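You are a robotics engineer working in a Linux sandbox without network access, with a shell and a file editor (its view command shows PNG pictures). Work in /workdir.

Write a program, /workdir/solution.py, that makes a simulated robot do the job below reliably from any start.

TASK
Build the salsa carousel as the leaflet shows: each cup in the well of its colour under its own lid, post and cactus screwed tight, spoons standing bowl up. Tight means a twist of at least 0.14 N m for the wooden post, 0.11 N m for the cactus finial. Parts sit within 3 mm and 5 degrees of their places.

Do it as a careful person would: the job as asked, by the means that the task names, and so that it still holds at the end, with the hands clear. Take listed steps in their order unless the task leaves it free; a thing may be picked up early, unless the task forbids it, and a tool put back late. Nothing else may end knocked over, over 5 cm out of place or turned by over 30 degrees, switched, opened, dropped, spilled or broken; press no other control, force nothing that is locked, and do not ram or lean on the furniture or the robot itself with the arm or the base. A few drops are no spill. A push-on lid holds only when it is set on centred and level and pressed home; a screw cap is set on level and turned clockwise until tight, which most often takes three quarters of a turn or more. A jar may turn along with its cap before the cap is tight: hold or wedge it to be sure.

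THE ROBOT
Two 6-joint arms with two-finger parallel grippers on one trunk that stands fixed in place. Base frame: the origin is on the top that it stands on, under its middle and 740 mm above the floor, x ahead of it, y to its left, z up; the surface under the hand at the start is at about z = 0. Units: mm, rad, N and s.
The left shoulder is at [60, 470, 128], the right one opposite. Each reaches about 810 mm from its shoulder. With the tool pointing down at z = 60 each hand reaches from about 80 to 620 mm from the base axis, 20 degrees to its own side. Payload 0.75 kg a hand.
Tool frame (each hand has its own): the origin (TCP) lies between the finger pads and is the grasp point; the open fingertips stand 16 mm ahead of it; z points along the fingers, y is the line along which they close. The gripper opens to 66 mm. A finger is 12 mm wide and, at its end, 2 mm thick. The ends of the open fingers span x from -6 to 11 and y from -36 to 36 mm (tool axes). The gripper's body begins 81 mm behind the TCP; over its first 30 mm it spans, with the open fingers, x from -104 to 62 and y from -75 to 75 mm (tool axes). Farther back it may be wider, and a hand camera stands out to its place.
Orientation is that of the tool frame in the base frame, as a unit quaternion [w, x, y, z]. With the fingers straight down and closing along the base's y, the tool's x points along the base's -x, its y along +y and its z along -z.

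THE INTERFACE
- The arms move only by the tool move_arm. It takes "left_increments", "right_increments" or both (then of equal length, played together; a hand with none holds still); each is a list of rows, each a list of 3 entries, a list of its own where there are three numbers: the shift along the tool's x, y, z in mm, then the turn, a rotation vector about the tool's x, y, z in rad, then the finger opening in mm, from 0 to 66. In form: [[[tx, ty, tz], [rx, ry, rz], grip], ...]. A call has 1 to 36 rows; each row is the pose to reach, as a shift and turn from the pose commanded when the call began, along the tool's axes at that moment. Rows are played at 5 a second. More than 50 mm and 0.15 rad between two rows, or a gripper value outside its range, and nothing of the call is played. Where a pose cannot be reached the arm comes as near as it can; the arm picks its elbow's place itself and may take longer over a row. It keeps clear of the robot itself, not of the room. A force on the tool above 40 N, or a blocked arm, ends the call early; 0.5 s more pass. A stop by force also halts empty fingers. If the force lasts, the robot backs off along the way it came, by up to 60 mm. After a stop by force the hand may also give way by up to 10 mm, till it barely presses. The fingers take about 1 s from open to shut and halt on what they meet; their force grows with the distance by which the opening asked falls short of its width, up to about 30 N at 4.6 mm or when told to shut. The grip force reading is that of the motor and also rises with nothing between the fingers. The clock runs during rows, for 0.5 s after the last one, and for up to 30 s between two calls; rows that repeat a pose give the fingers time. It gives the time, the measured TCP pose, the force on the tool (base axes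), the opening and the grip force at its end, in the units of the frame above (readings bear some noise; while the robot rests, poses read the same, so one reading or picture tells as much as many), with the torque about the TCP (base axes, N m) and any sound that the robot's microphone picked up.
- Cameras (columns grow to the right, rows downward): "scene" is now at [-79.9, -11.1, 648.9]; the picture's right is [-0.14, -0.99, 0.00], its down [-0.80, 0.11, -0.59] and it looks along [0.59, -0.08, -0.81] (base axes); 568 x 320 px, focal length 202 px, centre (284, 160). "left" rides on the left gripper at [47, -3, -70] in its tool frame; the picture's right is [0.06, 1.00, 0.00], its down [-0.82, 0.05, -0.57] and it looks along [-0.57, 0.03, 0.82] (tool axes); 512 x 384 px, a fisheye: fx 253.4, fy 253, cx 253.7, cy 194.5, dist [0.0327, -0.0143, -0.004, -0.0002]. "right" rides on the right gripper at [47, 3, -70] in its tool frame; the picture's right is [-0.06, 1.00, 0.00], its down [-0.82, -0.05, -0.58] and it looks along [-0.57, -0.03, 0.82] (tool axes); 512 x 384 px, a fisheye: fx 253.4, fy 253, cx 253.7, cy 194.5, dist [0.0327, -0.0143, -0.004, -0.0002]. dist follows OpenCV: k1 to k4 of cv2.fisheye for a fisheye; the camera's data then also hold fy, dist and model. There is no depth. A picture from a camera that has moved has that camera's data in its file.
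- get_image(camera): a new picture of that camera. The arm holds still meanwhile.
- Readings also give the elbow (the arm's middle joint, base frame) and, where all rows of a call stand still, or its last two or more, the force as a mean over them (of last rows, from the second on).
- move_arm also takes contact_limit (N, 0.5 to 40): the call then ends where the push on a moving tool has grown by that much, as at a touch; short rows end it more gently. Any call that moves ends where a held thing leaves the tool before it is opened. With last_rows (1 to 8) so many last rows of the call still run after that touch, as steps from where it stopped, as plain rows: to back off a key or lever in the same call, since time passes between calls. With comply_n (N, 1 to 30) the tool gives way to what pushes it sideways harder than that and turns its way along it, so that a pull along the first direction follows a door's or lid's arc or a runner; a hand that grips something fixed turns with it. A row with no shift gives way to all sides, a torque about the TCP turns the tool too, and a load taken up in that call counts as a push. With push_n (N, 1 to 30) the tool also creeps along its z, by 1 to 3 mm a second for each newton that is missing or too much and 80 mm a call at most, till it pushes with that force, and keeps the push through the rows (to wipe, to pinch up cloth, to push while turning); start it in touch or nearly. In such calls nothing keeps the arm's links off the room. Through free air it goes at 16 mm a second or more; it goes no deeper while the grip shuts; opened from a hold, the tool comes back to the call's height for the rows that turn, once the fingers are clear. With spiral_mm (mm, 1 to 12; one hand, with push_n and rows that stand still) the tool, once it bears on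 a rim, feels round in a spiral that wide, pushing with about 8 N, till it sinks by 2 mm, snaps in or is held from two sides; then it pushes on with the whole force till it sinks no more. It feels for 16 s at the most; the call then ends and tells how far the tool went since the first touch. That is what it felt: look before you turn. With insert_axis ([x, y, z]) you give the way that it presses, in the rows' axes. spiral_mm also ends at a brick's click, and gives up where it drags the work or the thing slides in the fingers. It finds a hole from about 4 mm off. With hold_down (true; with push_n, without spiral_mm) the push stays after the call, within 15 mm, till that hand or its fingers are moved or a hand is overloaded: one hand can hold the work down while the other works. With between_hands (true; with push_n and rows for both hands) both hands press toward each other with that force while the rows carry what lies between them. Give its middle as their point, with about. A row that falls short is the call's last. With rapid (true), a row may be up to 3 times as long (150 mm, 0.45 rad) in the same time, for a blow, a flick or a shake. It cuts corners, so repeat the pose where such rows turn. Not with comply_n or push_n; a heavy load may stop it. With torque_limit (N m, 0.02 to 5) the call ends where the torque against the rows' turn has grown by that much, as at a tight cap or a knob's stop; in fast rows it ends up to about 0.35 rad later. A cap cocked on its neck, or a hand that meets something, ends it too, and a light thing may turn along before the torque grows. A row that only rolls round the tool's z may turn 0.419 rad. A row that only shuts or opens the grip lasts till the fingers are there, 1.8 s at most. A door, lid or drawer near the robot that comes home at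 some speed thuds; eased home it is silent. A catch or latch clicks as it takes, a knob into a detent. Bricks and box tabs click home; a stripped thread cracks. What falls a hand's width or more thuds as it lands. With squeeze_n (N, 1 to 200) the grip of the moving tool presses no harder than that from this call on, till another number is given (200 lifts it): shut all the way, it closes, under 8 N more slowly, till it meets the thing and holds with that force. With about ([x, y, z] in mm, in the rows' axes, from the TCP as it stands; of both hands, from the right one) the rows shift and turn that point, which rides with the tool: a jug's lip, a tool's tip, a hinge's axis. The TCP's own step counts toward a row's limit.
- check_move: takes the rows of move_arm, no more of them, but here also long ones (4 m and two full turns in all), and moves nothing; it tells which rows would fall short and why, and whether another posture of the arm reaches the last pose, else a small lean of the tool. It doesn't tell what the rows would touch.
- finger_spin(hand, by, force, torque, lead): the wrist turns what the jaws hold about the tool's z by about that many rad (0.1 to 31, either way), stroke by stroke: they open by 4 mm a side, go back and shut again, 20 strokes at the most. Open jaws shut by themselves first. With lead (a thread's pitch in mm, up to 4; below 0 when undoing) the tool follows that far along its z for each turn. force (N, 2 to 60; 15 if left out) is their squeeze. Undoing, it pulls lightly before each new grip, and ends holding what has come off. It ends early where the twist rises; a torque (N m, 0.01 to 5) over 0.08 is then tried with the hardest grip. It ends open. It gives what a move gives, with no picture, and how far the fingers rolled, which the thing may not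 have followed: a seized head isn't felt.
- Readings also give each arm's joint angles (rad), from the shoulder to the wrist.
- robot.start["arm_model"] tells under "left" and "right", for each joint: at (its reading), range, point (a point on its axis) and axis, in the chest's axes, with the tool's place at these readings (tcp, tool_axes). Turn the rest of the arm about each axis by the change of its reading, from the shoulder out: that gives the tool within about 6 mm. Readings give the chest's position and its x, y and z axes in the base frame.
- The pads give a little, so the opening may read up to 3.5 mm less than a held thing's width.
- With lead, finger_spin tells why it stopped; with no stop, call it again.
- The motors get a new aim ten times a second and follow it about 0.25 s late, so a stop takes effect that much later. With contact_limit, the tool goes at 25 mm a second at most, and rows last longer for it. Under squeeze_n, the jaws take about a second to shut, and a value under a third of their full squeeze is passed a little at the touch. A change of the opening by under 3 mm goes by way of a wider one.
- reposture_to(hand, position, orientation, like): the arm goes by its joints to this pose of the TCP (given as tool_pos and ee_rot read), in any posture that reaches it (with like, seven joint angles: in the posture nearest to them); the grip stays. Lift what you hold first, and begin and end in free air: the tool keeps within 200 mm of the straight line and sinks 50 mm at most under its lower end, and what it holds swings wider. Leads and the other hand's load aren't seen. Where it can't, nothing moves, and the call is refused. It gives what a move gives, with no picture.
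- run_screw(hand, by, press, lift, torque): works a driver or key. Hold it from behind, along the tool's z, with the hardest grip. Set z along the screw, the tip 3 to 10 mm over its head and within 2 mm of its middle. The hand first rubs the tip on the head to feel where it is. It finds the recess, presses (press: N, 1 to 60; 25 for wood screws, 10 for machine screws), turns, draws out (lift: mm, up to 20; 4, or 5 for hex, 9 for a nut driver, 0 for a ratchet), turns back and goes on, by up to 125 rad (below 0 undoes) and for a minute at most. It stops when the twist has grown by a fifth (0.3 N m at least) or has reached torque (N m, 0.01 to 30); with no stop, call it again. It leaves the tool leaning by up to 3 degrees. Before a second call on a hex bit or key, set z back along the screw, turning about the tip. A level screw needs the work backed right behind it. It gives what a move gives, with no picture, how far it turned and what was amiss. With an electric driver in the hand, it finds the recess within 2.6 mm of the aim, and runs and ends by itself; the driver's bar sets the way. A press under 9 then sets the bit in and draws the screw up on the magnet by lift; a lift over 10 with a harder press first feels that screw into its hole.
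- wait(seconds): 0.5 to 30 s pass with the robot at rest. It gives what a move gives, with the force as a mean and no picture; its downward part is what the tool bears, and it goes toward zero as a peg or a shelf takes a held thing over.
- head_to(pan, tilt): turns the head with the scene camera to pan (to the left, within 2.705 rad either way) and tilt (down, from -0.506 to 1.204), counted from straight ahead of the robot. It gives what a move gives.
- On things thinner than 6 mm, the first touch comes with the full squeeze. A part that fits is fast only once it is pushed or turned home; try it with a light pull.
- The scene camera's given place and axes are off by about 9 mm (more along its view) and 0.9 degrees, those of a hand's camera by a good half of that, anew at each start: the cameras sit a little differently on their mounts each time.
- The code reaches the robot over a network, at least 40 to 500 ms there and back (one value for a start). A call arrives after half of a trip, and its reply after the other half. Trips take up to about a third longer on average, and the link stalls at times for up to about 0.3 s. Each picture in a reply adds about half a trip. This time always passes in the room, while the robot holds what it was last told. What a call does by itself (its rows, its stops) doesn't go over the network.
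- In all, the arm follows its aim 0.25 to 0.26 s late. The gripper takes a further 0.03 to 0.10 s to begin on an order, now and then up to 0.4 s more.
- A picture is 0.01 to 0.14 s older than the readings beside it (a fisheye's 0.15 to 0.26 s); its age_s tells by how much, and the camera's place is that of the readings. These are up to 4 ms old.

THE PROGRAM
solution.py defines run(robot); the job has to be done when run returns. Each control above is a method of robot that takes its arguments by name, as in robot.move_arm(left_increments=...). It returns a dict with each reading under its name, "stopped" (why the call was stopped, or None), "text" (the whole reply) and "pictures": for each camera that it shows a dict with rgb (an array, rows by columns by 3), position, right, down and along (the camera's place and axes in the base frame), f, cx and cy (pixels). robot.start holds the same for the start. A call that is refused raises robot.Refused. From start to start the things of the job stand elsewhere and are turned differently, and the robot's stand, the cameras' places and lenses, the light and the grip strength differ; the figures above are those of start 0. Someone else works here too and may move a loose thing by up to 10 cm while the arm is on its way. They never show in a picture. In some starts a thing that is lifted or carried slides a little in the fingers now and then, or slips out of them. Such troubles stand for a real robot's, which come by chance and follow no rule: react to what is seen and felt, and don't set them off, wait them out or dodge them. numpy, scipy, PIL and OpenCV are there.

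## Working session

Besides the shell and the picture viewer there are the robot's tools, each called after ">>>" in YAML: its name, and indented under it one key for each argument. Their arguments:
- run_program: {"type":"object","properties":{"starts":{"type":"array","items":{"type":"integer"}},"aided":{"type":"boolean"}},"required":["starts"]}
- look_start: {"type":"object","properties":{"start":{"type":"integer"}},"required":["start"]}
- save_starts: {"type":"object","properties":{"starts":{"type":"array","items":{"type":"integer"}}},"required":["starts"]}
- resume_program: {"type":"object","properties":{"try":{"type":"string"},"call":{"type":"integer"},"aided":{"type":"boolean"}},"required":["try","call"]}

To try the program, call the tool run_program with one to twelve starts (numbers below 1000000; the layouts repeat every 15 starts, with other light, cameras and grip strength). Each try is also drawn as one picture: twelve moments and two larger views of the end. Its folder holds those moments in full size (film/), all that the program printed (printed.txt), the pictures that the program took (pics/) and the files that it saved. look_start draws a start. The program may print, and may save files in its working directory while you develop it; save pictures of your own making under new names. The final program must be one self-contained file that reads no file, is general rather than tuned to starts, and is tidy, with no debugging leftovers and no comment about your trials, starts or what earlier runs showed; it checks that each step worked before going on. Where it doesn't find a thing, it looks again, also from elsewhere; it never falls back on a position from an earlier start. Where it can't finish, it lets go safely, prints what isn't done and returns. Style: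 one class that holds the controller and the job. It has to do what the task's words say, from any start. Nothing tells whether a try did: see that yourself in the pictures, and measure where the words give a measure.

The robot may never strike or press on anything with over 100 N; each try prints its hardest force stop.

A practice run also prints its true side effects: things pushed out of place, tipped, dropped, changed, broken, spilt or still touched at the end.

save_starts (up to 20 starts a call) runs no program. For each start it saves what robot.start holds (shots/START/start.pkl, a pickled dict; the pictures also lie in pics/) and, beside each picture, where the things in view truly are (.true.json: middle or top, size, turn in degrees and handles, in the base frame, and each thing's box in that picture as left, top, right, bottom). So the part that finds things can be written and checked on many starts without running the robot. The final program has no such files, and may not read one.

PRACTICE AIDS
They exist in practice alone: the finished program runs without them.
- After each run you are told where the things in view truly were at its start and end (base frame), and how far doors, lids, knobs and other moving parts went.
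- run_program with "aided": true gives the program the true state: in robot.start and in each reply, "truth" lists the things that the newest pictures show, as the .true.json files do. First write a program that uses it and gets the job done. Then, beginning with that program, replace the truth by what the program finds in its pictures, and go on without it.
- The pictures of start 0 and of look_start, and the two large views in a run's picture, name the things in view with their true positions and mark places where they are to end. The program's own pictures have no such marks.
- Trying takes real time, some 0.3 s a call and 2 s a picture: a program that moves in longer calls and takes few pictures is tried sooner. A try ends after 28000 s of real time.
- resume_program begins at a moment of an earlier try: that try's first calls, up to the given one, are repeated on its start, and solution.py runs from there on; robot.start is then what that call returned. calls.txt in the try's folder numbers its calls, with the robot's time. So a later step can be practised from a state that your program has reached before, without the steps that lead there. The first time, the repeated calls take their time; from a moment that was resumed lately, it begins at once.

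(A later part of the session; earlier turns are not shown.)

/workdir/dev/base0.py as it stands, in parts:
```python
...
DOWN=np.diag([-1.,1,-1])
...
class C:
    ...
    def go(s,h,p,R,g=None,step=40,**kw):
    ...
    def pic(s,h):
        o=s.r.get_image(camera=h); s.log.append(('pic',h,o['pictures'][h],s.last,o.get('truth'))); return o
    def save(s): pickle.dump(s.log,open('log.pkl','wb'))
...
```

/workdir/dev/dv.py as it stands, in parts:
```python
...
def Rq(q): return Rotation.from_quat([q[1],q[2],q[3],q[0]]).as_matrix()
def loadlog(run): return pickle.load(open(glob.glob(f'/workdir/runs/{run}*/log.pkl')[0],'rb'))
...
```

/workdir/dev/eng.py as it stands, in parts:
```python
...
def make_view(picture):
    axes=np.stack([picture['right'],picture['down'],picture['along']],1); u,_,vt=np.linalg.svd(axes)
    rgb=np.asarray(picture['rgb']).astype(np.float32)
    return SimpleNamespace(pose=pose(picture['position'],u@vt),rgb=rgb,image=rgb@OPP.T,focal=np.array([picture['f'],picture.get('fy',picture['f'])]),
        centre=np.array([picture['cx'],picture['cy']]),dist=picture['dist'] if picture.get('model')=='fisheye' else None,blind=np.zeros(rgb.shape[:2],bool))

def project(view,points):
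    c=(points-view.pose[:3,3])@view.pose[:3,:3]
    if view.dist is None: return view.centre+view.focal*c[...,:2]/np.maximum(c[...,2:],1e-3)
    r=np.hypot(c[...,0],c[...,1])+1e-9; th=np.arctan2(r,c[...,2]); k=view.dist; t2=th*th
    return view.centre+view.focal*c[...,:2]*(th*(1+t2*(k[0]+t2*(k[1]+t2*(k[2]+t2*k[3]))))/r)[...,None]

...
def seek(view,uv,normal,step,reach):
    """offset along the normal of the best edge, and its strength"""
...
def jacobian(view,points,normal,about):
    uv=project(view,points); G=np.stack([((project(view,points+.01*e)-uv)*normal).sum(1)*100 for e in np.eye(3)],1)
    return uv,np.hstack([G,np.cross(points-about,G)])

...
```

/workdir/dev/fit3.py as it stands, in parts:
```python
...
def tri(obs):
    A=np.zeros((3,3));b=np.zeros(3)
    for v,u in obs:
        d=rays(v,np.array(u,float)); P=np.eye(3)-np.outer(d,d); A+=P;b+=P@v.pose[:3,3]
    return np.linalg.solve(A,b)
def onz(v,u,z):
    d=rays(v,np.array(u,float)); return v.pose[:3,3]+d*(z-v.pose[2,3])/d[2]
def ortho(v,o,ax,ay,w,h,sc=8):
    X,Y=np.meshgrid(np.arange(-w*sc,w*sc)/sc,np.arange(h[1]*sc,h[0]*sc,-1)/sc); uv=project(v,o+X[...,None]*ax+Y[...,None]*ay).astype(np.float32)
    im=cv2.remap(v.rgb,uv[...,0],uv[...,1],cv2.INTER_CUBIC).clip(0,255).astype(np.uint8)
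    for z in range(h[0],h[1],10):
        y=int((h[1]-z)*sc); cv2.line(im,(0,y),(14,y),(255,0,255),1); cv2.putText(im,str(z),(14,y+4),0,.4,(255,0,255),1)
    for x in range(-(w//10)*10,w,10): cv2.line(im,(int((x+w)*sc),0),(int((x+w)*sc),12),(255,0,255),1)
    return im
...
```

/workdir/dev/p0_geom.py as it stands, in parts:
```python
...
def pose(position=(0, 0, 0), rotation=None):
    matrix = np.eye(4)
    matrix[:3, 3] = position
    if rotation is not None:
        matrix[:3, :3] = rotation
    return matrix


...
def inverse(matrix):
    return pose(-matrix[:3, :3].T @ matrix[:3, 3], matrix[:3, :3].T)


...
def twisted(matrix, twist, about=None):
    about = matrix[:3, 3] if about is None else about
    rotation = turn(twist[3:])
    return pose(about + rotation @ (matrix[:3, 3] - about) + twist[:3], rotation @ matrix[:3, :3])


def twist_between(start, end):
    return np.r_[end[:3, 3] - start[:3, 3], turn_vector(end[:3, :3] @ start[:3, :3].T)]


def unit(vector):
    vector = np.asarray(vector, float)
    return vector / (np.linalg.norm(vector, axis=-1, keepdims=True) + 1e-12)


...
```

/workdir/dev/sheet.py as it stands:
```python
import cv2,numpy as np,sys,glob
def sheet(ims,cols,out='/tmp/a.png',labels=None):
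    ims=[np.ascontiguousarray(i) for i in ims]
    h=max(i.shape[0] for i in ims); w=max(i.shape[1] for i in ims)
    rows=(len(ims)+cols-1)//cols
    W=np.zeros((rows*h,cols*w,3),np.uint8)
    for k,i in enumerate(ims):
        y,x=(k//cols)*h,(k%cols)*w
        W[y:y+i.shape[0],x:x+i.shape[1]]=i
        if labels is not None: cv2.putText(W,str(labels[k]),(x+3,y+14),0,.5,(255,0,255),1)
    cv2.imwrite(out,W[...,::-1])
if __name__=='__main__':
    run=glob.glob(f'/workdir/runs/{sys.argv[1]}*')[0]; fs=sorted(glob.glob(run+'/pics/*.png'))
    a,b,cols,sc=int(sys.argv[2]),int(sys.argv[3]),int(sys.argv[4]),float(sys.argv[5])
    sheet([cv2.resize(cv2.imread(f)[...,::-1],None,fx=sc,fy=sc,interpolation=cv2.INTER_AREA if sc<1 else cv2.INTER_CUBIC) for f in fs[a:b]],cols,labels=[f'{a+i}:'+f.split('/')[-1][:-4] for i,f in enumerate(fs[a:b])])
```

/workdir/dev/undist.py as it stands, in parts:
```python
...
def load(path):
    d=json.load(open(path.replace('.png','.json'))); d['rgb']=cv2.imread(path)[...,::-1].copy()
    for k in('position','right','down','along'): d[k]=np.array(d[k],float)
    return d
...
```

View /tmp/a.png

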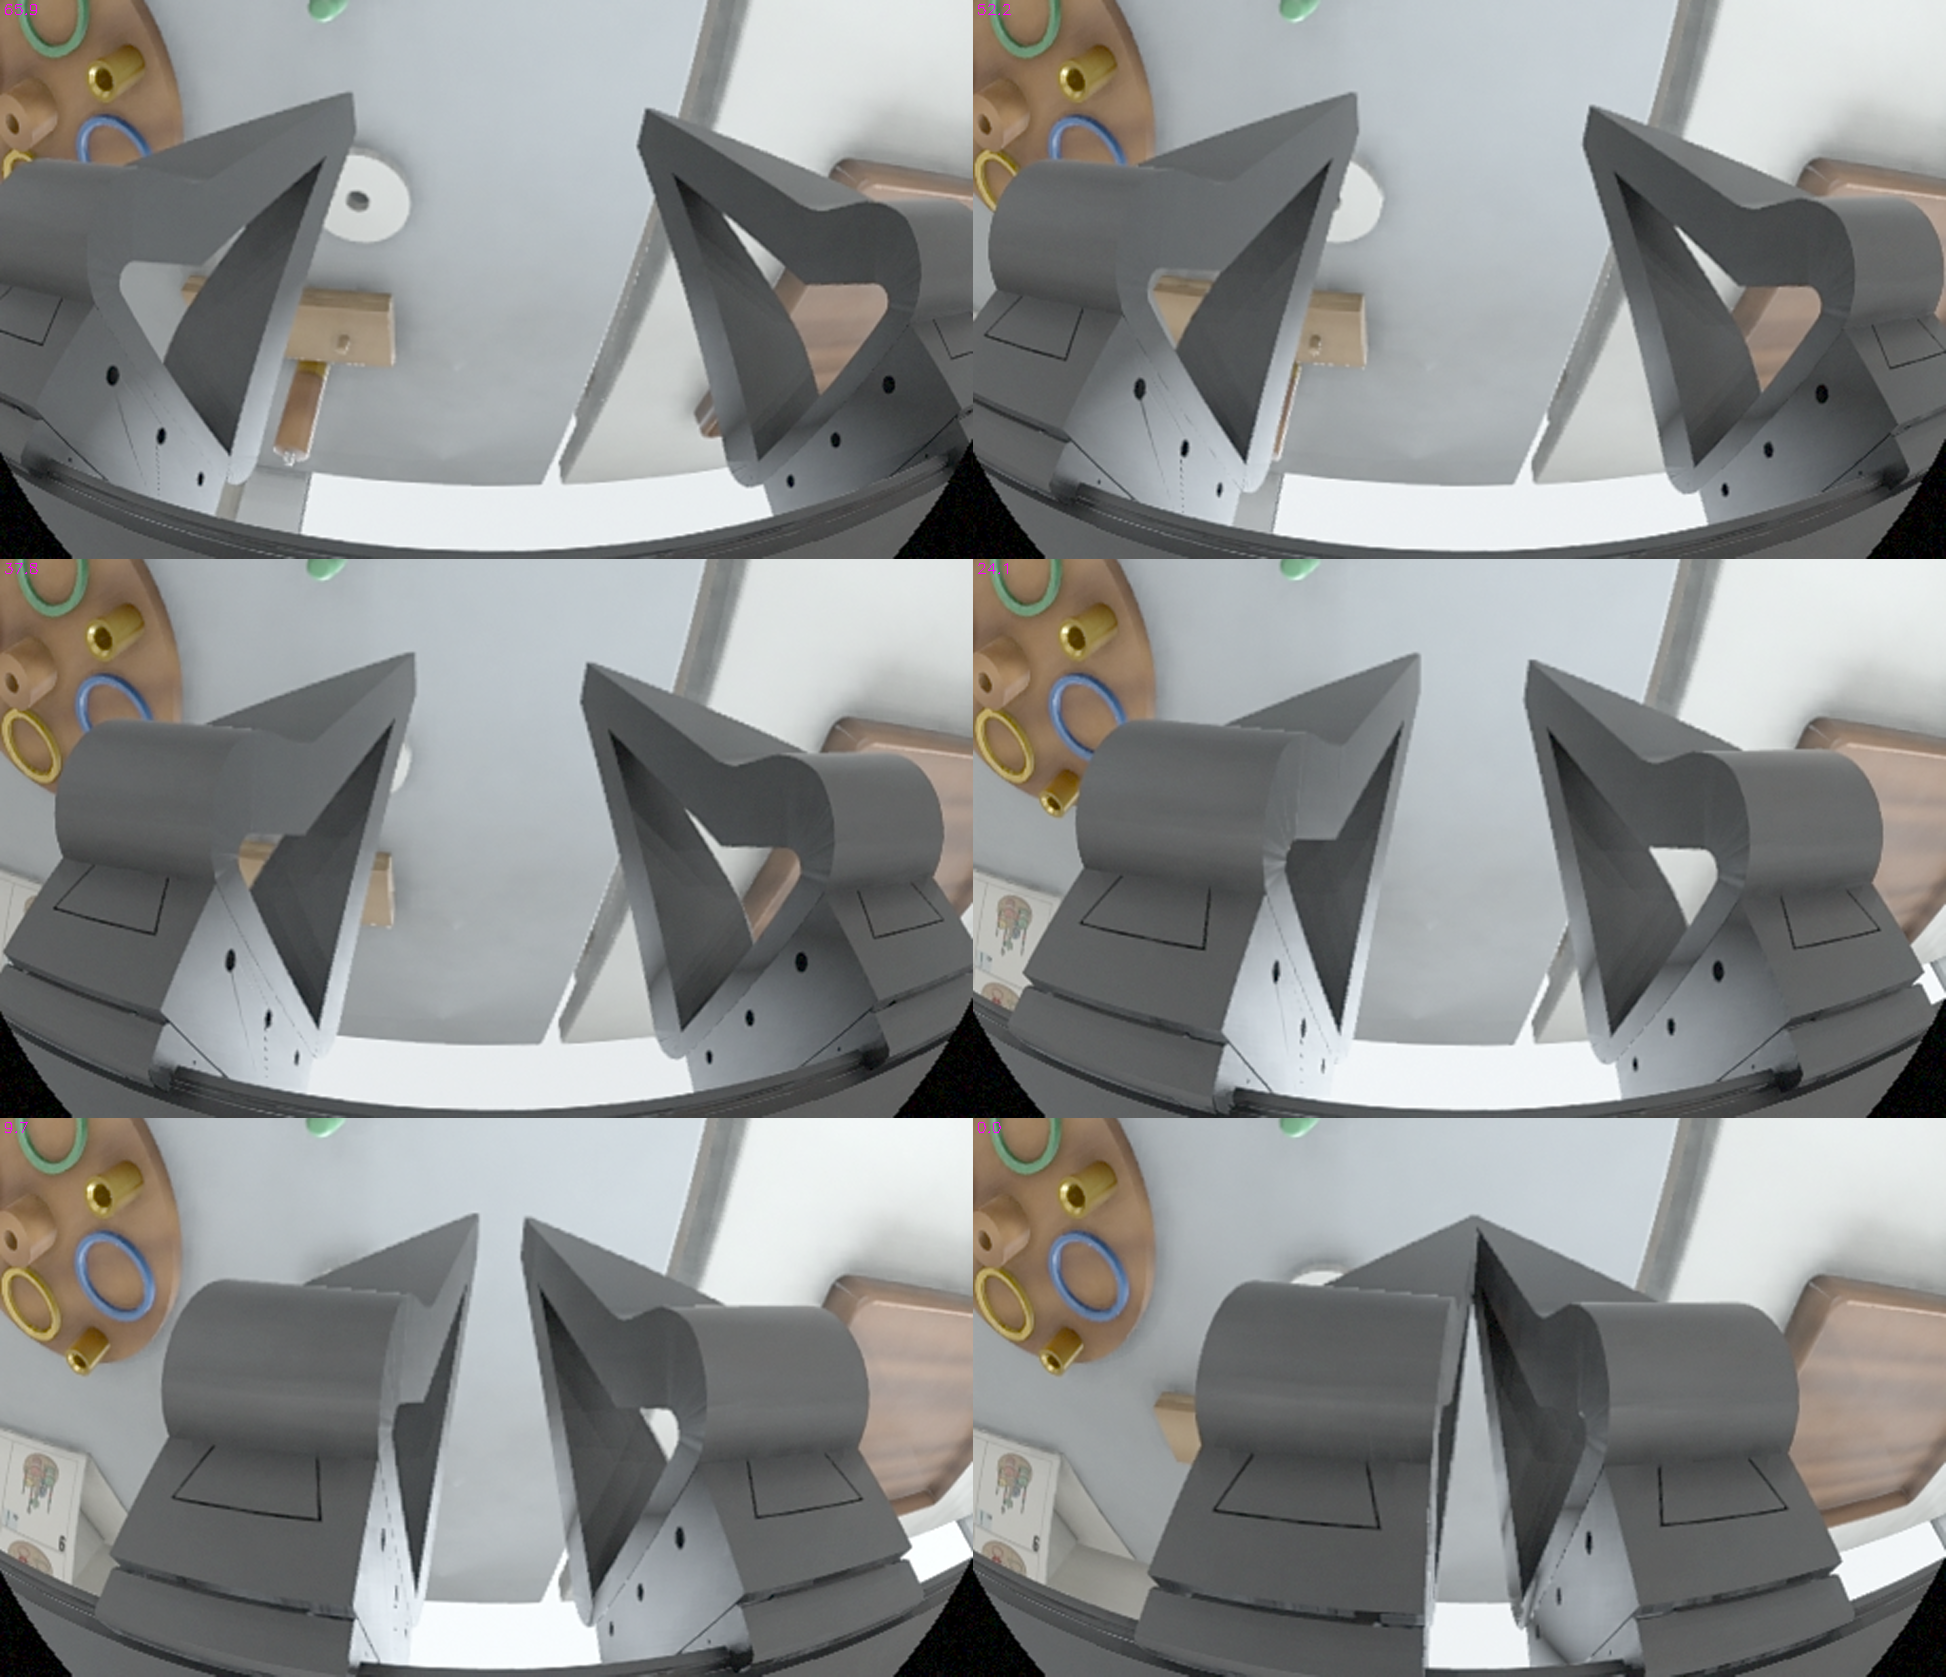

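```bash
cd /workdir/dev; cat > fing3.py <<'E'
from dv import *
import copy
v5=pickle.load(open('/tmp/v005.pkl','rb')); v4=pickle.load(open('/tmp/v004.pkl','rb'))
cams=[]
def loc(v):
    u=copy.copy(v); u.blind=np.zeros_like(v.blind); return u
for vs in (v5[10:15],v5[17:22],[v4[i] for i in(0,12,17,22)],[v4[i] for i in(29,33,34,38)]):
    cams.append(dict(m0=vs[0].mount,m=vs[0].mount.copy(),vs=[loc(v) for v in vs],sig=np.r_[.7,.7,3,.003,.003,.01]))
for s in range(2,15):
    st=pickle.load(open(f'../shots/{s}/start.pkl','rb'))
    for h in('left','right'):
        v=make_view(st['pictures'][h]); v.w=st[h+'_gripper_width']; m=inverse(pose(st[h+'_tool_pos'],Rq(st[h+'_ee_rot'])))@v.pose
        cams.append(dict(m0=m,m=m.copy(),vs=[v],sig=np.r_[3.5,3.5,3.5,.008,.008,.008]))
p=np.array([9,16.,-2,16,1.5,-14,20,22,-5.5,0.,1,4])
def lines(p):
    xa,za,xb,zb,ya,xc,xd,yd,xm,gap,ym,yc=p
    A,B,A2,C,D,M=map(np.array,([xa,gap,za],[xb,gap,zb],[xa,ya,za],[xc,yc,-55],[xd,yd,-38],[xm,ym,-5]))
    return [(A2,D,.03,.7,16),(M,C,.03,.9,20),(B,M,.1,.9,6),(A,B,.15,.85,5)]
def pts(p,w):
    P=[];T=[];inside=[]
    for side in(-1,1):
        f=lambda a:(a+[0,w/2,0])*[1,side,1]
        for a,b,s0,s1,n in lines(p):
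            s=np.linspace(s0,s1,n)[:,None]; P.append(f(a+s*(b-a))); T.append(np.tile(unit(f(b)-f(a)),(n,1))); inside.append(np.tile(f(np.array([5,6,-12.])),(n,1)))
    return np.vstack(P),np.vstack(T),np.vstack(inside)
for it,reach in enumerate((25,25,18,18,18,12,12,8,8,5,5,3,3,2,2)):
    nf=len(p); H=np.zeros((nf+6*len(cams),)*2); g=np.zeros(len(H)); H[range(nf),range(nf)]=1/9 if it>2 else 1e4; H[1,1]=1e4
    res=[]
    for ic,c in enumerate(cams):
        ix=np.r_[np.arange(nf),nf+6*ic+np.arange(6)]
        for v in c['vs']:
            v.pose=c['m']; P,T,I=pts(p,v.w); uv=project(v,P); tg=unit(project(v,P+.05*T)-uv); n=np.stack([tg[:,1],-tg[:,0]],1); n*=np.sign(((uv-project(v,I))*n).sum(1))[:,None]
            off,stg=seek(v,uv,n,np.tile([1.,0,0],(len(n),1)),reach); uv,J=jacobian(v,P,n,c['m'][:3,3])
            Jp=np.stack([(J[:,:3]*(pts(p+.01*e,v.w)[0]-P)).sum(1)/.01 for e in np.eye(nf)],1); J=np.hstack([Jp,-J]); sc=reach/3
            w=np.clip(stg/5-1,0,1)/(1+(off/sc)**2)/(1.5*sc)**2*(v.w>5)*(4 if ic<2 else 1)
            H[np.ix_(ix,ix)]+=J.T@(J*w[:,None]); g[ix]+=J.T@(w*off); res.append(np.median(abs(off)))
            v.uv=uv
        ix=ix[nf:]; H[ix,ix]+=1/c['sig']**2; g[ix]-=twist_between(c['m0'],c['m'])/c['sig']**2
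    x=np.linalg.solve(H,g); p=p+x[:nf]
    for ic,c in enumerate(cams): c['m']=twisted(c['m'],x[nf+6*ic:][:6])
    print(reach,np.median(res).round(2),p)
print(np.sqrt(np.diag(np.linalg.inv(H)))[:nf+12])
D=np.array([twist_between(c['m0'],c['m'])*[1,1,1,57,57,57] for c in cams]); print(D[:4],D[4:].mean(0),D[4:].std(0)); print(np.round(res,2))
pickle.dump(cams[:2],open('/tmp/fing.pkl','wb'))
ims=[]
for v in (cams[1]['vs'][0],cams[0]['vs'][3],cams[0]['vs'][0],cams[1]['vs'][4]):
    im=cv2.resize((255*(v.rgb/255)**.55).astype(np.uint8),None,fx=2,fy=2)
    for u in v.uv: cv2.circle(im,(int(u[0]*32+8),int(u[1]*32+8)),24,(255,0,255),-1,cv2.LINE_AA,4)
    ims.append(im[200:])
sheet(ims,2)
E
python3 fing3.py
```

```text
25 5.57 [  9.   16.   -2.   16.    1.5 -14.   20.   22.   -5.5   0.    1.    4. ]
25 2.19 [  9.   16.   -2.   16.    1.5 -14.   20.   22.   -5.5   0.    1.    4. ]
18 1.92 [  9.    16.    -2.    16.     1.5  -14.01  20.    22.    -5.5    0.01   1.     3.99]
18 1.94 [  8.68  16.    -0.88  15.02   1.73 -22.95  20.16  23.35  -7.61  -0.19   1.85   6.65]
18 1.03 [  8.62  16.    -0.79  14.58   1.71 -26.08  20.14  23.55  -8.41  -0.2    2.11   7.44]
12 0.66 [  8.63  16.    -0.89  14.62   1.71 -27.04  19.99  23.98  -8.88  -0.19   2.3    7.62]
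12 0.38 [  8.6   16.    -0.97  14.72   1.78 -27.53  19.91  24.2   -8.84  -0.17   2.24   7.78]
8 0.32 [  8.68  16.    -1.01  15.12   1.74 -27.75  19.73  24.75  -8.96  -0.14   2.27   7.79]
8 0.24 [  8.62  16.    -1.11  15.3    1.82 -27.94  19.59  25.02  -8.96  -0.1    2.23   7.83]
5 0.21 [  8.64  16.    -1.22  15.68   1.69 -28.02  19.39  25.47  -8.91  -0.04   2.16   7.77]
5 0.15 [  8.62  16.    -1.29  15.81   1.65 -27.9   19.35  25.48  -8.73  -0.01   2.05   7.67]
3 0.17 [  8.7   16.    -1.25  16.03   1.55 -27.39  19.36  25.5   -8.7   -0.02   2.02   7.36]
3 0.11 [  8.68  16.    -1.24  16.04   1.63 -27.    19.4   25.41  -8.76  -0.02   2.05   7.15]
2 0.1 [  8.7   16.    -1.21  16.09   1.65 -26.99  19.42  25.44  -8.8   -0.03   2.07   7.14]
2 0.09 [  8.7   16.    -1.2   16.09   1.67 -26.98  19.43  25.42  -8.81  -0.03   2.07   7.13]
[0.33 0.01 0.33 0.2  0.27 0.33 0.33 0.35 0.33 0.04 0.04 0.06 0.31 0.12 0.21 0.   0.   0.   0.31 0.08 0.2  0.   0.   0.  ]
[[ 0.08 -0.66 -9.53 -0.21  0.16  0.4 ]
 [ 0.15 -0.86  3.68  0.09 -0.12 -0.22]
 [ 0.72 -0.32 -1.35  0.01 -0.01 -0.3 ]
 [ 0.24  1.11  2.81  0.22 -0.01 -0.21]] [-1.16  0.85  1.59 -0.07  0.01  0.05] [3.76 3.03 5.32 0.4  0.24 0.44]
[0.12 0.2  0.2  0.2  0.32 0.11 0.11 0.09 0.11 0.19 0.07 0.06 0.06 0.09 0.14 0.1  0.08 0.07 0.09 0.07 0.11 0.1  0.09 0.09 0.14 0.05 0.39 0.08 0.3  0.08 0.1  0.09 0.11 0.07 0.41 0.06 0.13 0.08 0.09
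 0.07 0.07 0.07 0.08 0.06]
```

View /tmp/a.png

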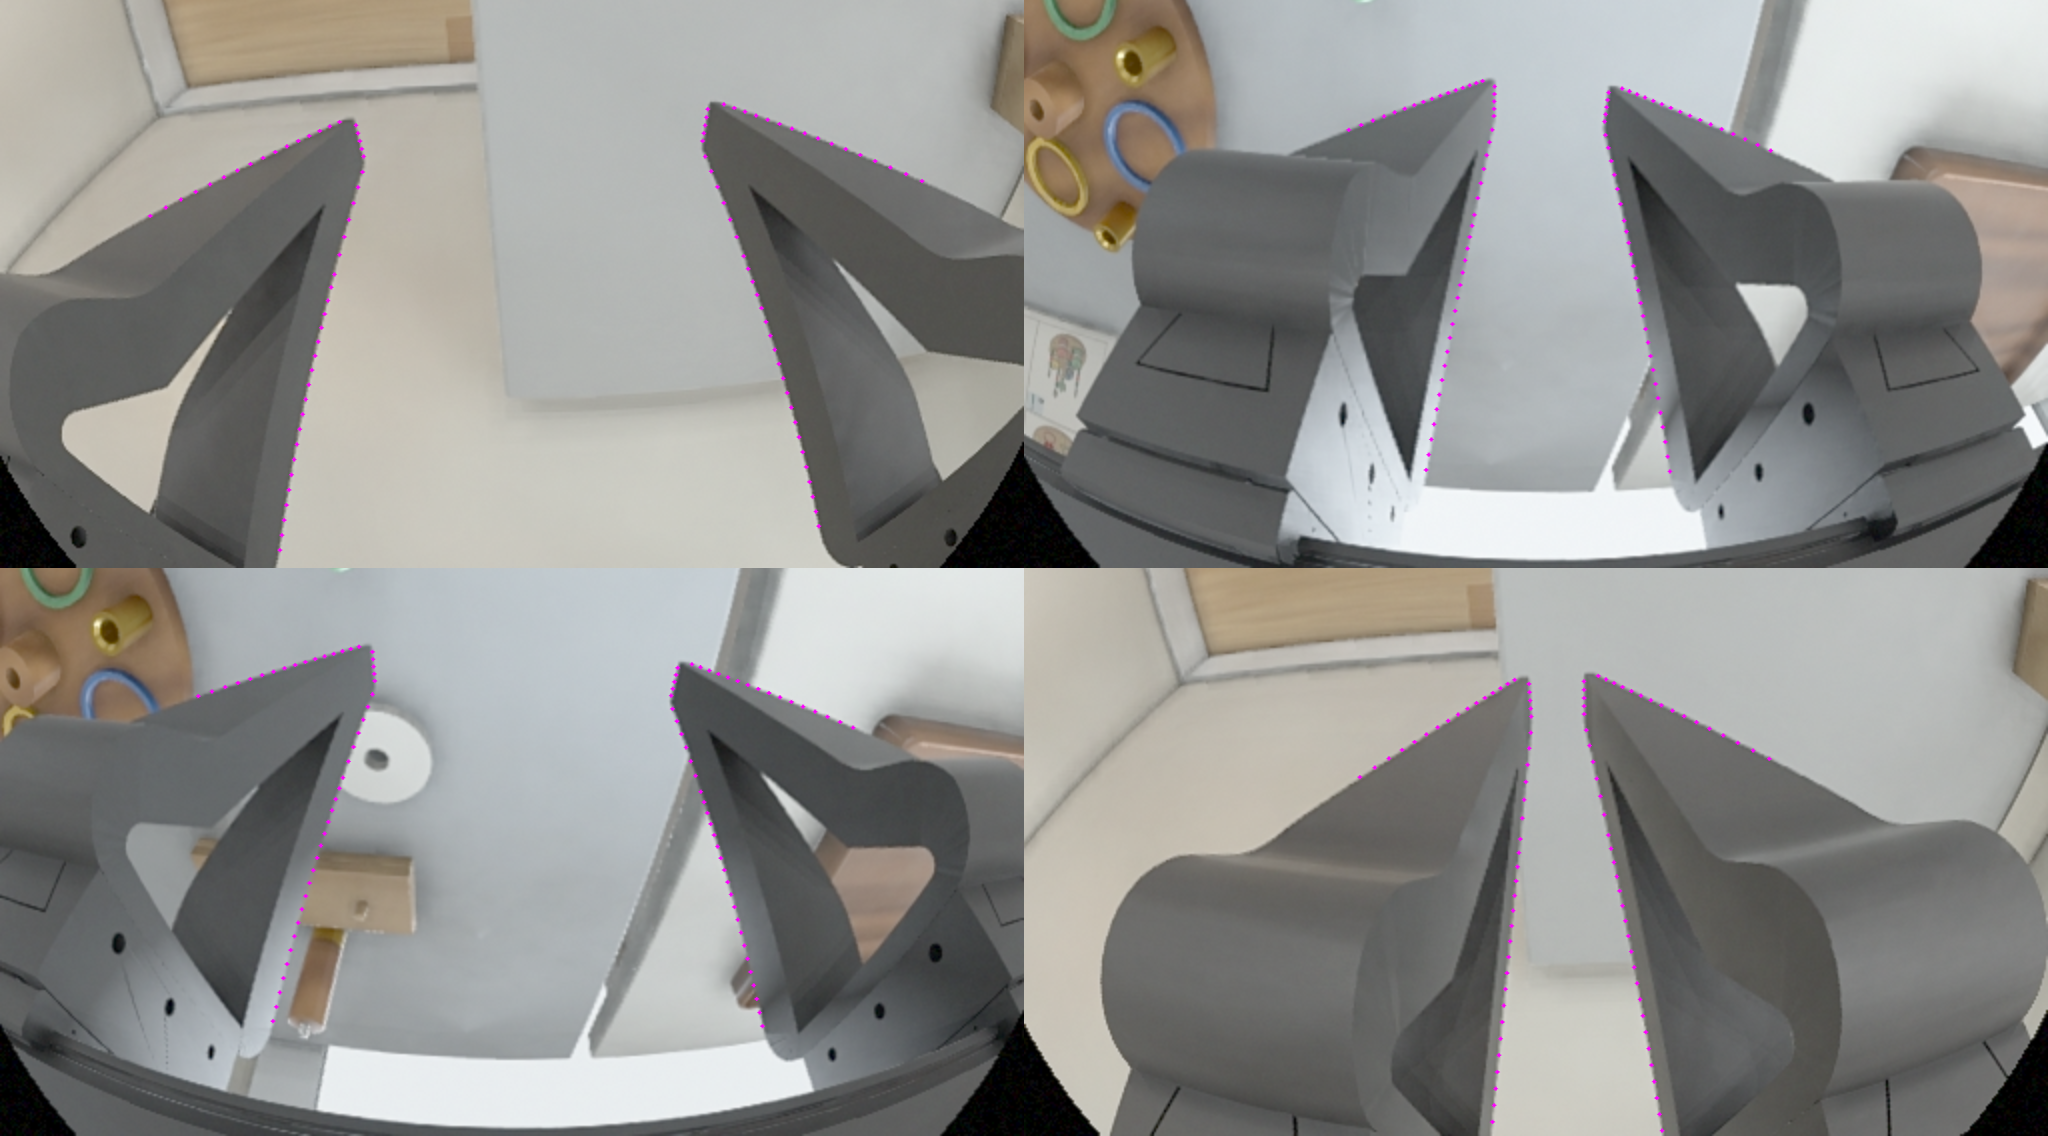

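```bash
cd /workdir/dev; python3 - <<'E'
from fit3 import *
L=loadlog('005'); e=[x for x in L if x[0]=='move'][3]; o=e[4]
print({k:v for k,v in o.items() if k not in('text','pictures')}); print(o['text'])
p=[x for x in L if x[0]=='pic'][0][2]; print({k:v for k,v in p.items() if k!='rgb'})
print(L[0][1]['arm_model']['left'])
print(L[0][1].keys())
sheet([cv2.resize(v4[i].rgb.astype(np.uint8),None,fx=1.8,fy=1.8,interpolation=cv2.INTER_CUBIC) for i in (27,17,41,42)],2)
E
```

```text
{'stopped': None, 't': 13.3, 'left_tool_pos': [283.5, 299.9, 149.6], 'left_ee_rot': [-0.001, -0.002, 1.0, -0.002], 'left_force': [3.1, -0.6, -0.2], 'left_wrist_torque': [0.01, 0.2, 0.02], 'left_gripper_width': 65.9, 'left_grasp_force': 0.1, 'left_joint angles': [0.648, -0.218, 0.0, 2.075, 0.003, 1.285, 0.649], 'left_elbow': [54.0, 472.8, 433.2], 'right_tool_pos': [300.7, -298.5, 248.5], 'right_ee_rot': [-0.002, -0.001, 1.0, 0.003], 'right_force': [2.9, 2.5, 0.8], 'right_wrist_torque': [0.05, -0.13, 0.0], 'right_gripper_width': 65.9, 'right_grasp_force': 0.1, 'right_joint angles': [0.614, -0.208, 0.0, 1.731, 0.007, 1.621, 0.613], 'right_elbow': [57.0, -471.3, 432.3], "left joints allow a turn about the tool's z of": [3.665, -2.269], 'chest position': [0.0, -0.1, 128.2], 'chest axes': [[1.0, 0.0, 0.0], [0.0, 1.0, 0.0], [0.0, 0.0, 1.0]], 'head pan, tilt': [0.044, 1.093]}
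t: 13.3
left_tool_pos: [283.5, 299.9, 149.6]
left_ee_rot: [-0.001, -0.002, 1.0, -0.002]
left_force: [3.1, -0.6, -0.2]
left_wrist_torque: [0.01, 0.2, 0.02]
left_gripper_width: 65.9
left_grasp_force: 0.1
left_joint angles: [0.648, -0.218, 0.0, 2.075, 0.003, 1.285, 0.649]
left_elbow: [54.0, 472.8, 433.2]
right_tool_pos: [300.7, -298.5, 248.5]
right_ee_rot: [-0.002, -0.001, 1.0, 0.003]
right_force: [2.9, 2.5, 0.8]
right_wrist_torque: [0.05, -0.13, 0.0]
right_gripper_width: 65.9
right_grasp_force: 0.1
right_joint angles: [0.614, -0.208, 0.0, 1.731, 0.007, 1.621, 0.613]
right_elbow: [57.0, -471.3, 432.3]
left joints allow a turn about the tool's z of: [3.665, -2.269]
chest position: [0.0, -0.1, 128.2]
chest axes: [[1.0, 0.0, 0.0], [0.0, 1.0, 0.0], [0.0, 0.0, 1.0]]
head pan, tilt: [0.044, 1.093]
{'position': array([305.7, 341.4, 218.7]), 'right': array([ 0.89, -0.45, -0.01]), 'down': array([-0.36, -0.73,  0.58]), 'along': array([-0.26, -0.52, -0.82]), 'f': 253.4, 'cx': 253.7, 'cy': 194.5, 'fy': 253.0, 'dist': array([ 0.03, -0.01, -0.  , -0.  ]), 'model': 'fisheye', 'age_s': 0.191}
{'at': [0.91159, 0.31084, 0.0, 1.15715, 0.0007, 1.69, 0.90583], 'range': [[-3.05433, 3.05433], [-1.81514, 1.22173], [0.0, 0.0], [0.03491, 3.10669], [-3.05433, 3.05433], [-1.8326, 2.19911], [-3.05433, 3.05433]], 'point': [[60.0, 470.0, -48.0], [60.0, 470.0, 0.0], [60.0, 470.0, 0.0], [150.9, 352.7, 267.5], [272.8, 195.4, 288.0], [333.7, 116.8, 298.3], [332.6, 118.1, 193.5]], 'axis': [[0.0, 0.0, -1.0], [0.7905, 0.6125, 0.0], [0.0, 0.0, 0.0], [0.7905, 0.6125, 0.0], [-0.6092, 0.7863, -0.1027], [0.7905, 0.6124, -0.0007], [0.0106, -0.0125, 0.9999]], 'slides': [False, False, False, False, False, False, False], 'tcp': [331.7, 119.3, 98.6], 'tool_axes': [[-0.9999, 0.0049, 0.0098], [0.0051, 0.9999, 0.0124], [-0.0098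, 0.0125, -0.9999]]}
dict_keys(['stopped', 'text', 't', 'left_tool_pos', 'left_ee_rot', 'left_force', 'left_wrist_torque', 'left_gripper_width', 'left_grasp_force', 'left_joint angles', 'left_elbow', 'right_tool_pos', 'right_ee_rot', 'right_force', 'right_wrist_torque', 'right_gripper_width', 'right_grasp_force', 'right_joint angles', 'right_elbow', 'chest position', 'chest axes', 'head pan, tilt', 'pictures', 'arm_model'])
```

View /tmp/a.png

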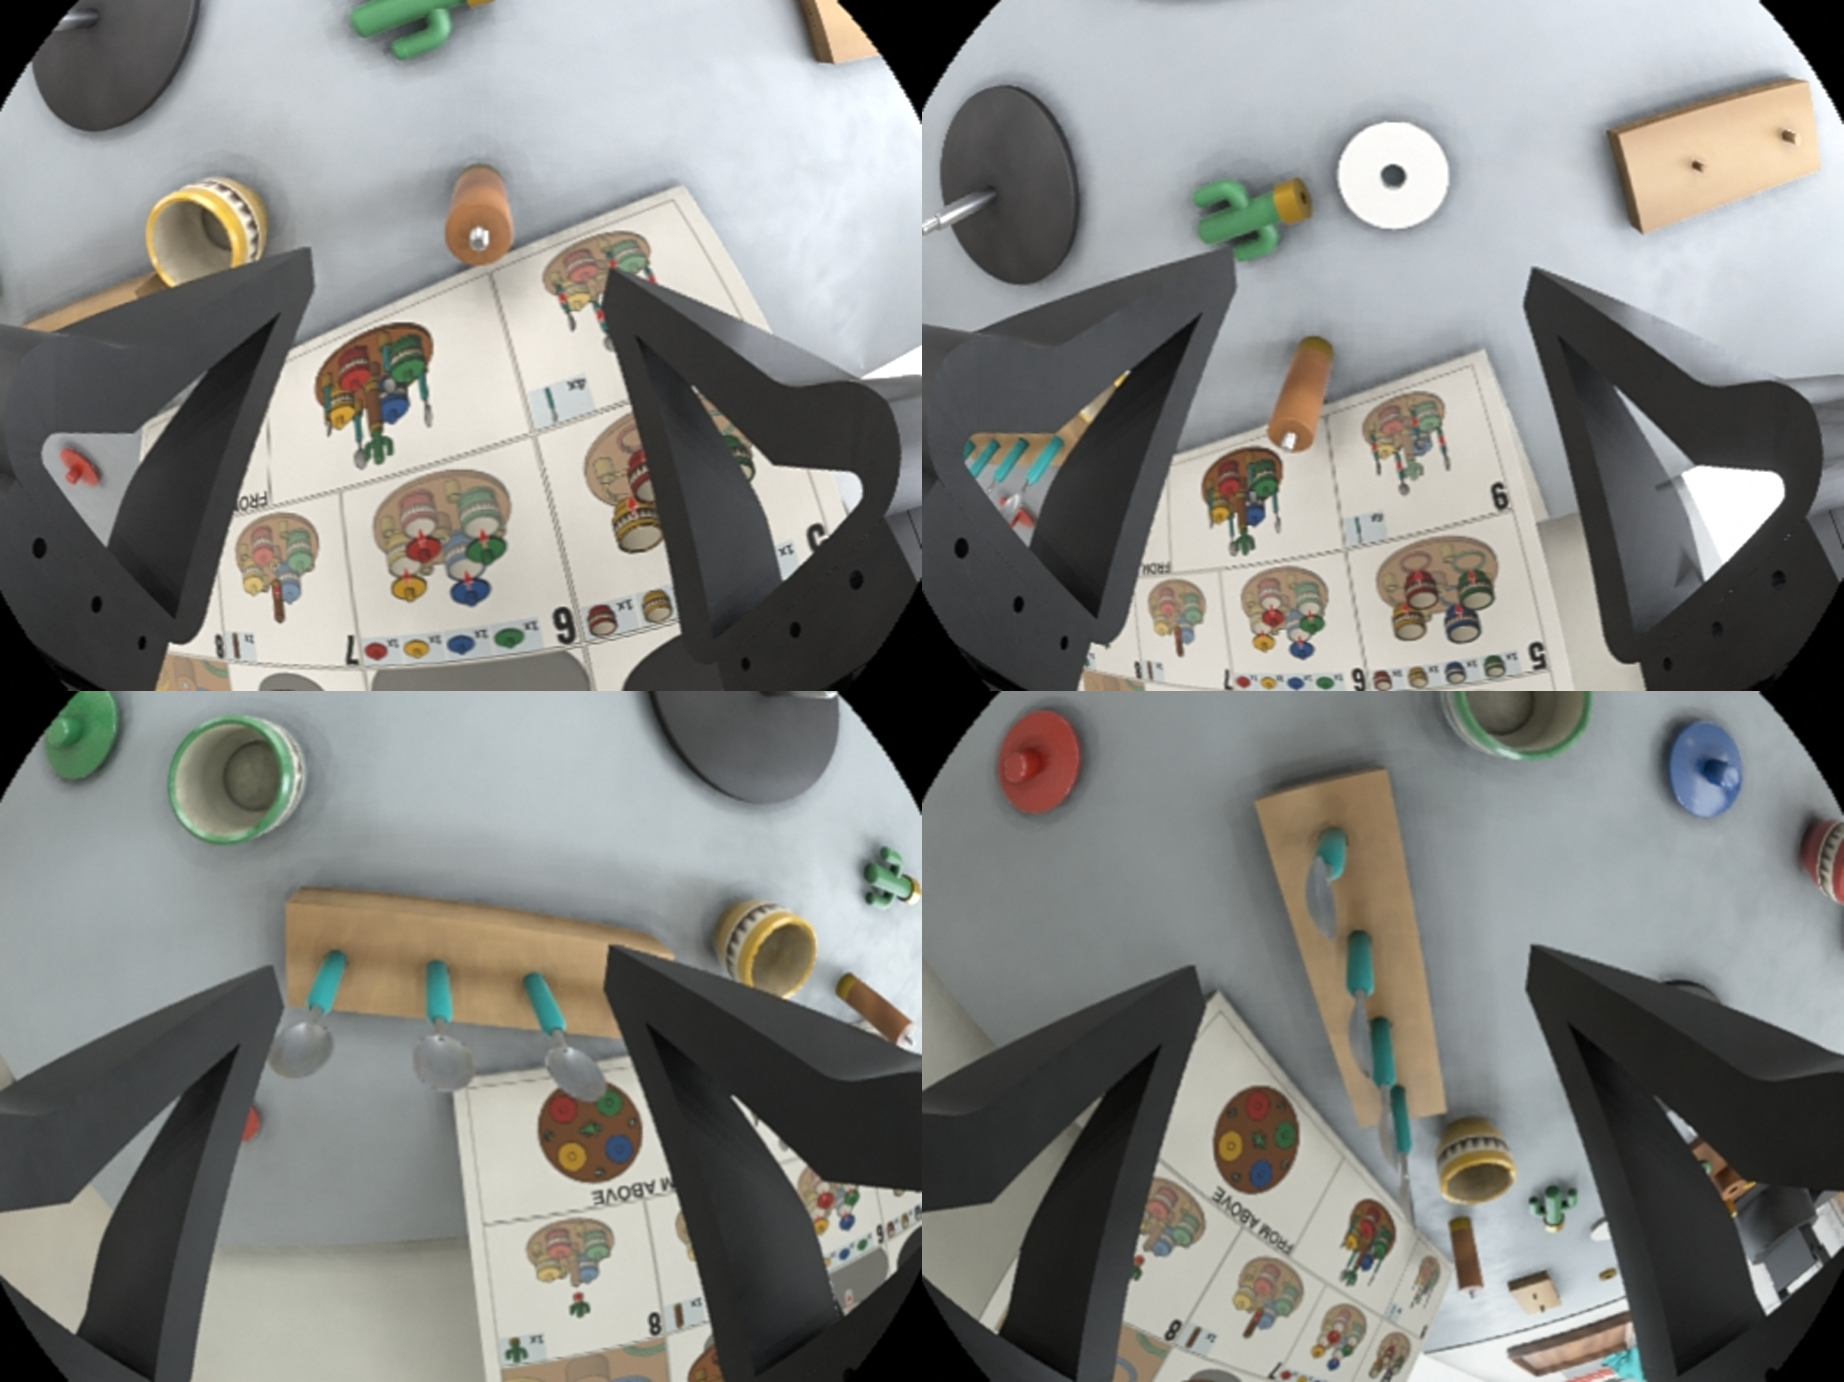

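```bash
cd /workdir/dev; python3 - <<'E'
from fit3 import *
f=lambda x,y:(x/1.8,y/1.8)
a=tri([(v4[27],f(683,185)),(v4[17],f(1483-922,349))]); print(a,onz(v4[27],f(683,185),0))
b=tri([(v4[41],f(452,1078-691)),(v4[42],f(1213-922,991-691))]); print(b,onz(v4[42],f(1213-922,991-691),0))
c=tri([(v4[41],f(590,1135-691)),(v4[42],f(1257-922,1143-691))]); print(c)
d=tri([(v4[27],f(468,592)),(v4[17],f(1300-922,648))]); print(d)
e=tri([(v4[41],f(578,1303-691)),(v4[42],f(1140-922,1262-691))]); print(e)
lean=np.arctan2(d[0]-a[0],d[2]); print(np.degrees(lean))
st=pickle.load(open('../shots/9/start.pkl','rb')); v=make_view(st['pictures']['scene'])
ims=[ortho(v4[i],np.array([a[0],(a[1]+b[1])/2,0]),np.array([0,-1.,0]),np.array([np.sin(lean),0,np.cos(lean)]),230,(-20,380),1.3) for i in (21,17,41)]
for s,x,y in((0,0,0),(9,0,0),(13,0,0)):
    st=pickle.load(open(f'../shots/{s}/start.pkl','rb')); v=make_view(st['pictures']['scene'])
    ims.append(ortho(v,np.array([a[0],(a[1]+b[1])/2,0]),np.array([0,-1.,0]),np.array([np.sin(lean),0,np.cos(lean)]),230,(-20,380),1.3))
sheet(ims,3)
E
```

```text
[508.43 270.07   3.03] [509.73 271.2    0.  ]
[ 513.37 -149.41   -3.29] [ 512.86 -149.75    0.  ]
[528.73 -68.49  48.6 ]
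[588.48 115.87 133.69]
[575.51 -93.46 135.56]
30.91035144339372
```

View /tmp/a.png

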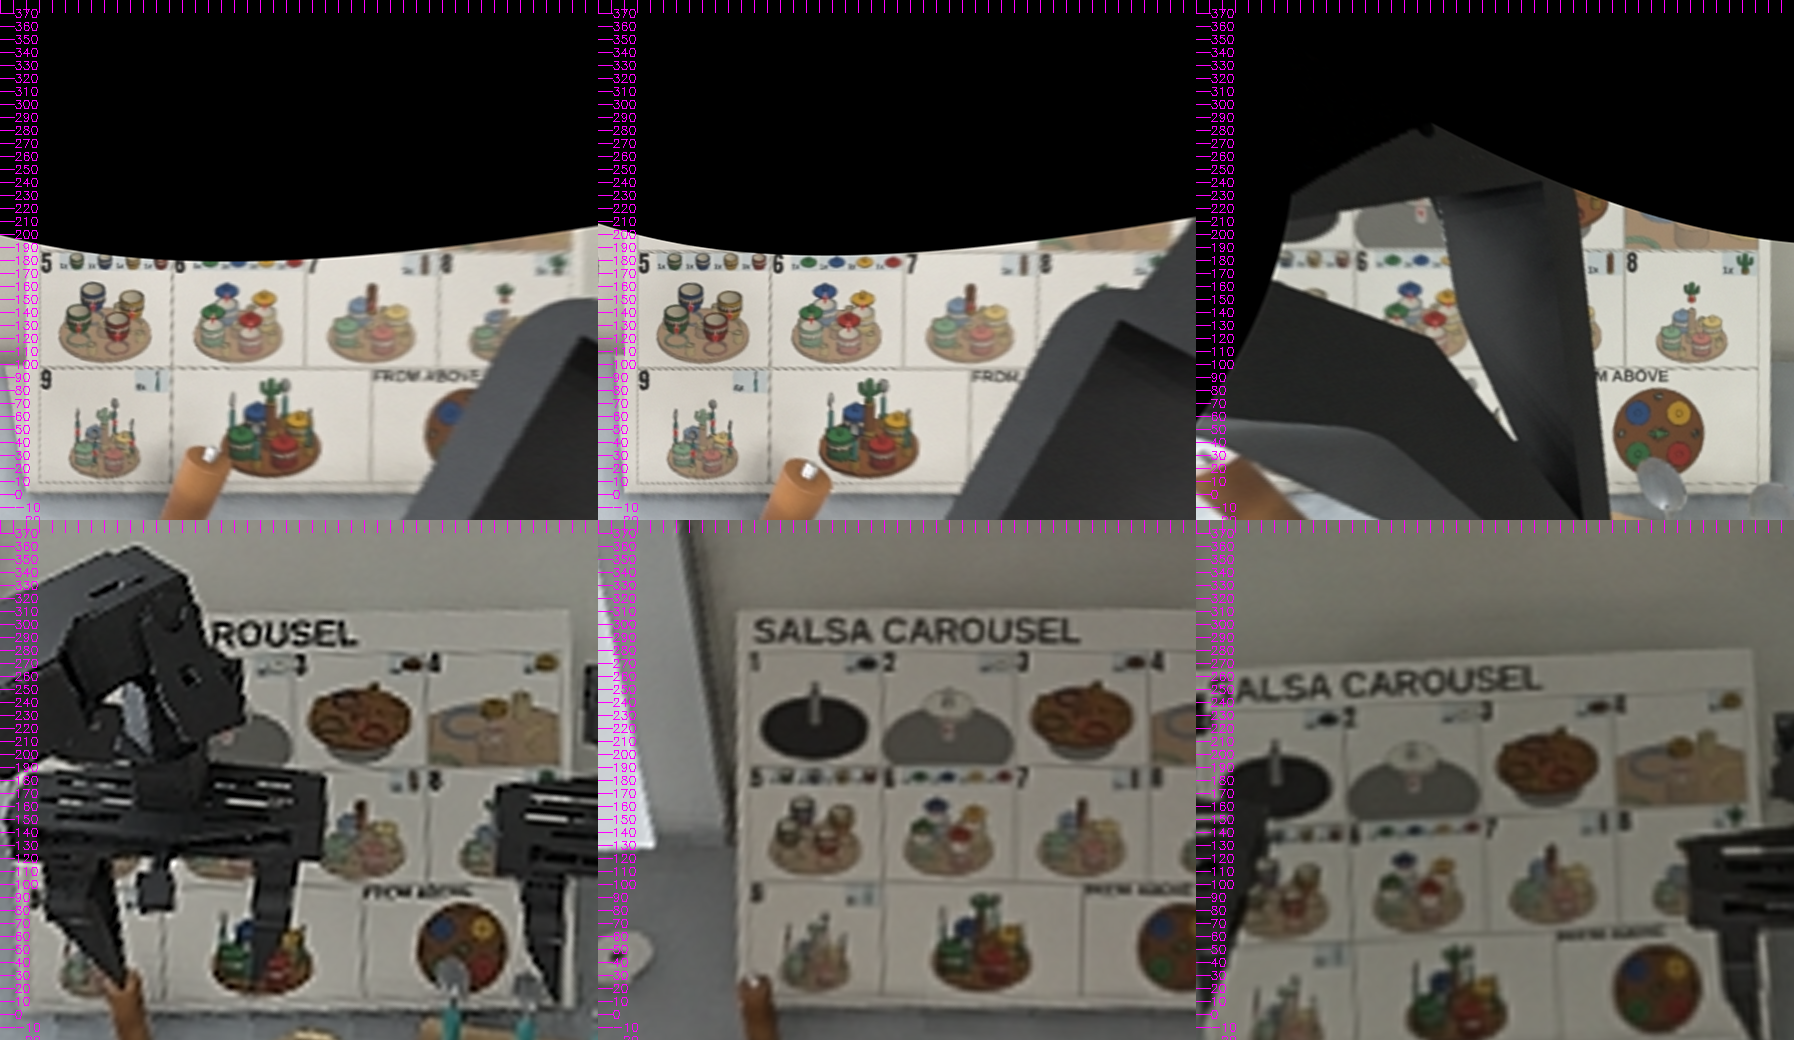

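```bash
cd /workdir; cat dev/base0.py > solution.py; cat >> solution.py <<'E'
def run(robot):
    c=C(robot)
    c.go('left',[330,470,250],DOWN); c.go('right',[330,-470,250],DOWN)
    c.last=robot.head_to(pan=0,tilt=1.0)
    c.pic('scene')
    for h in('left','right'):
        c.pic(h)
    c.save()
E
```

```text
(no output)
```

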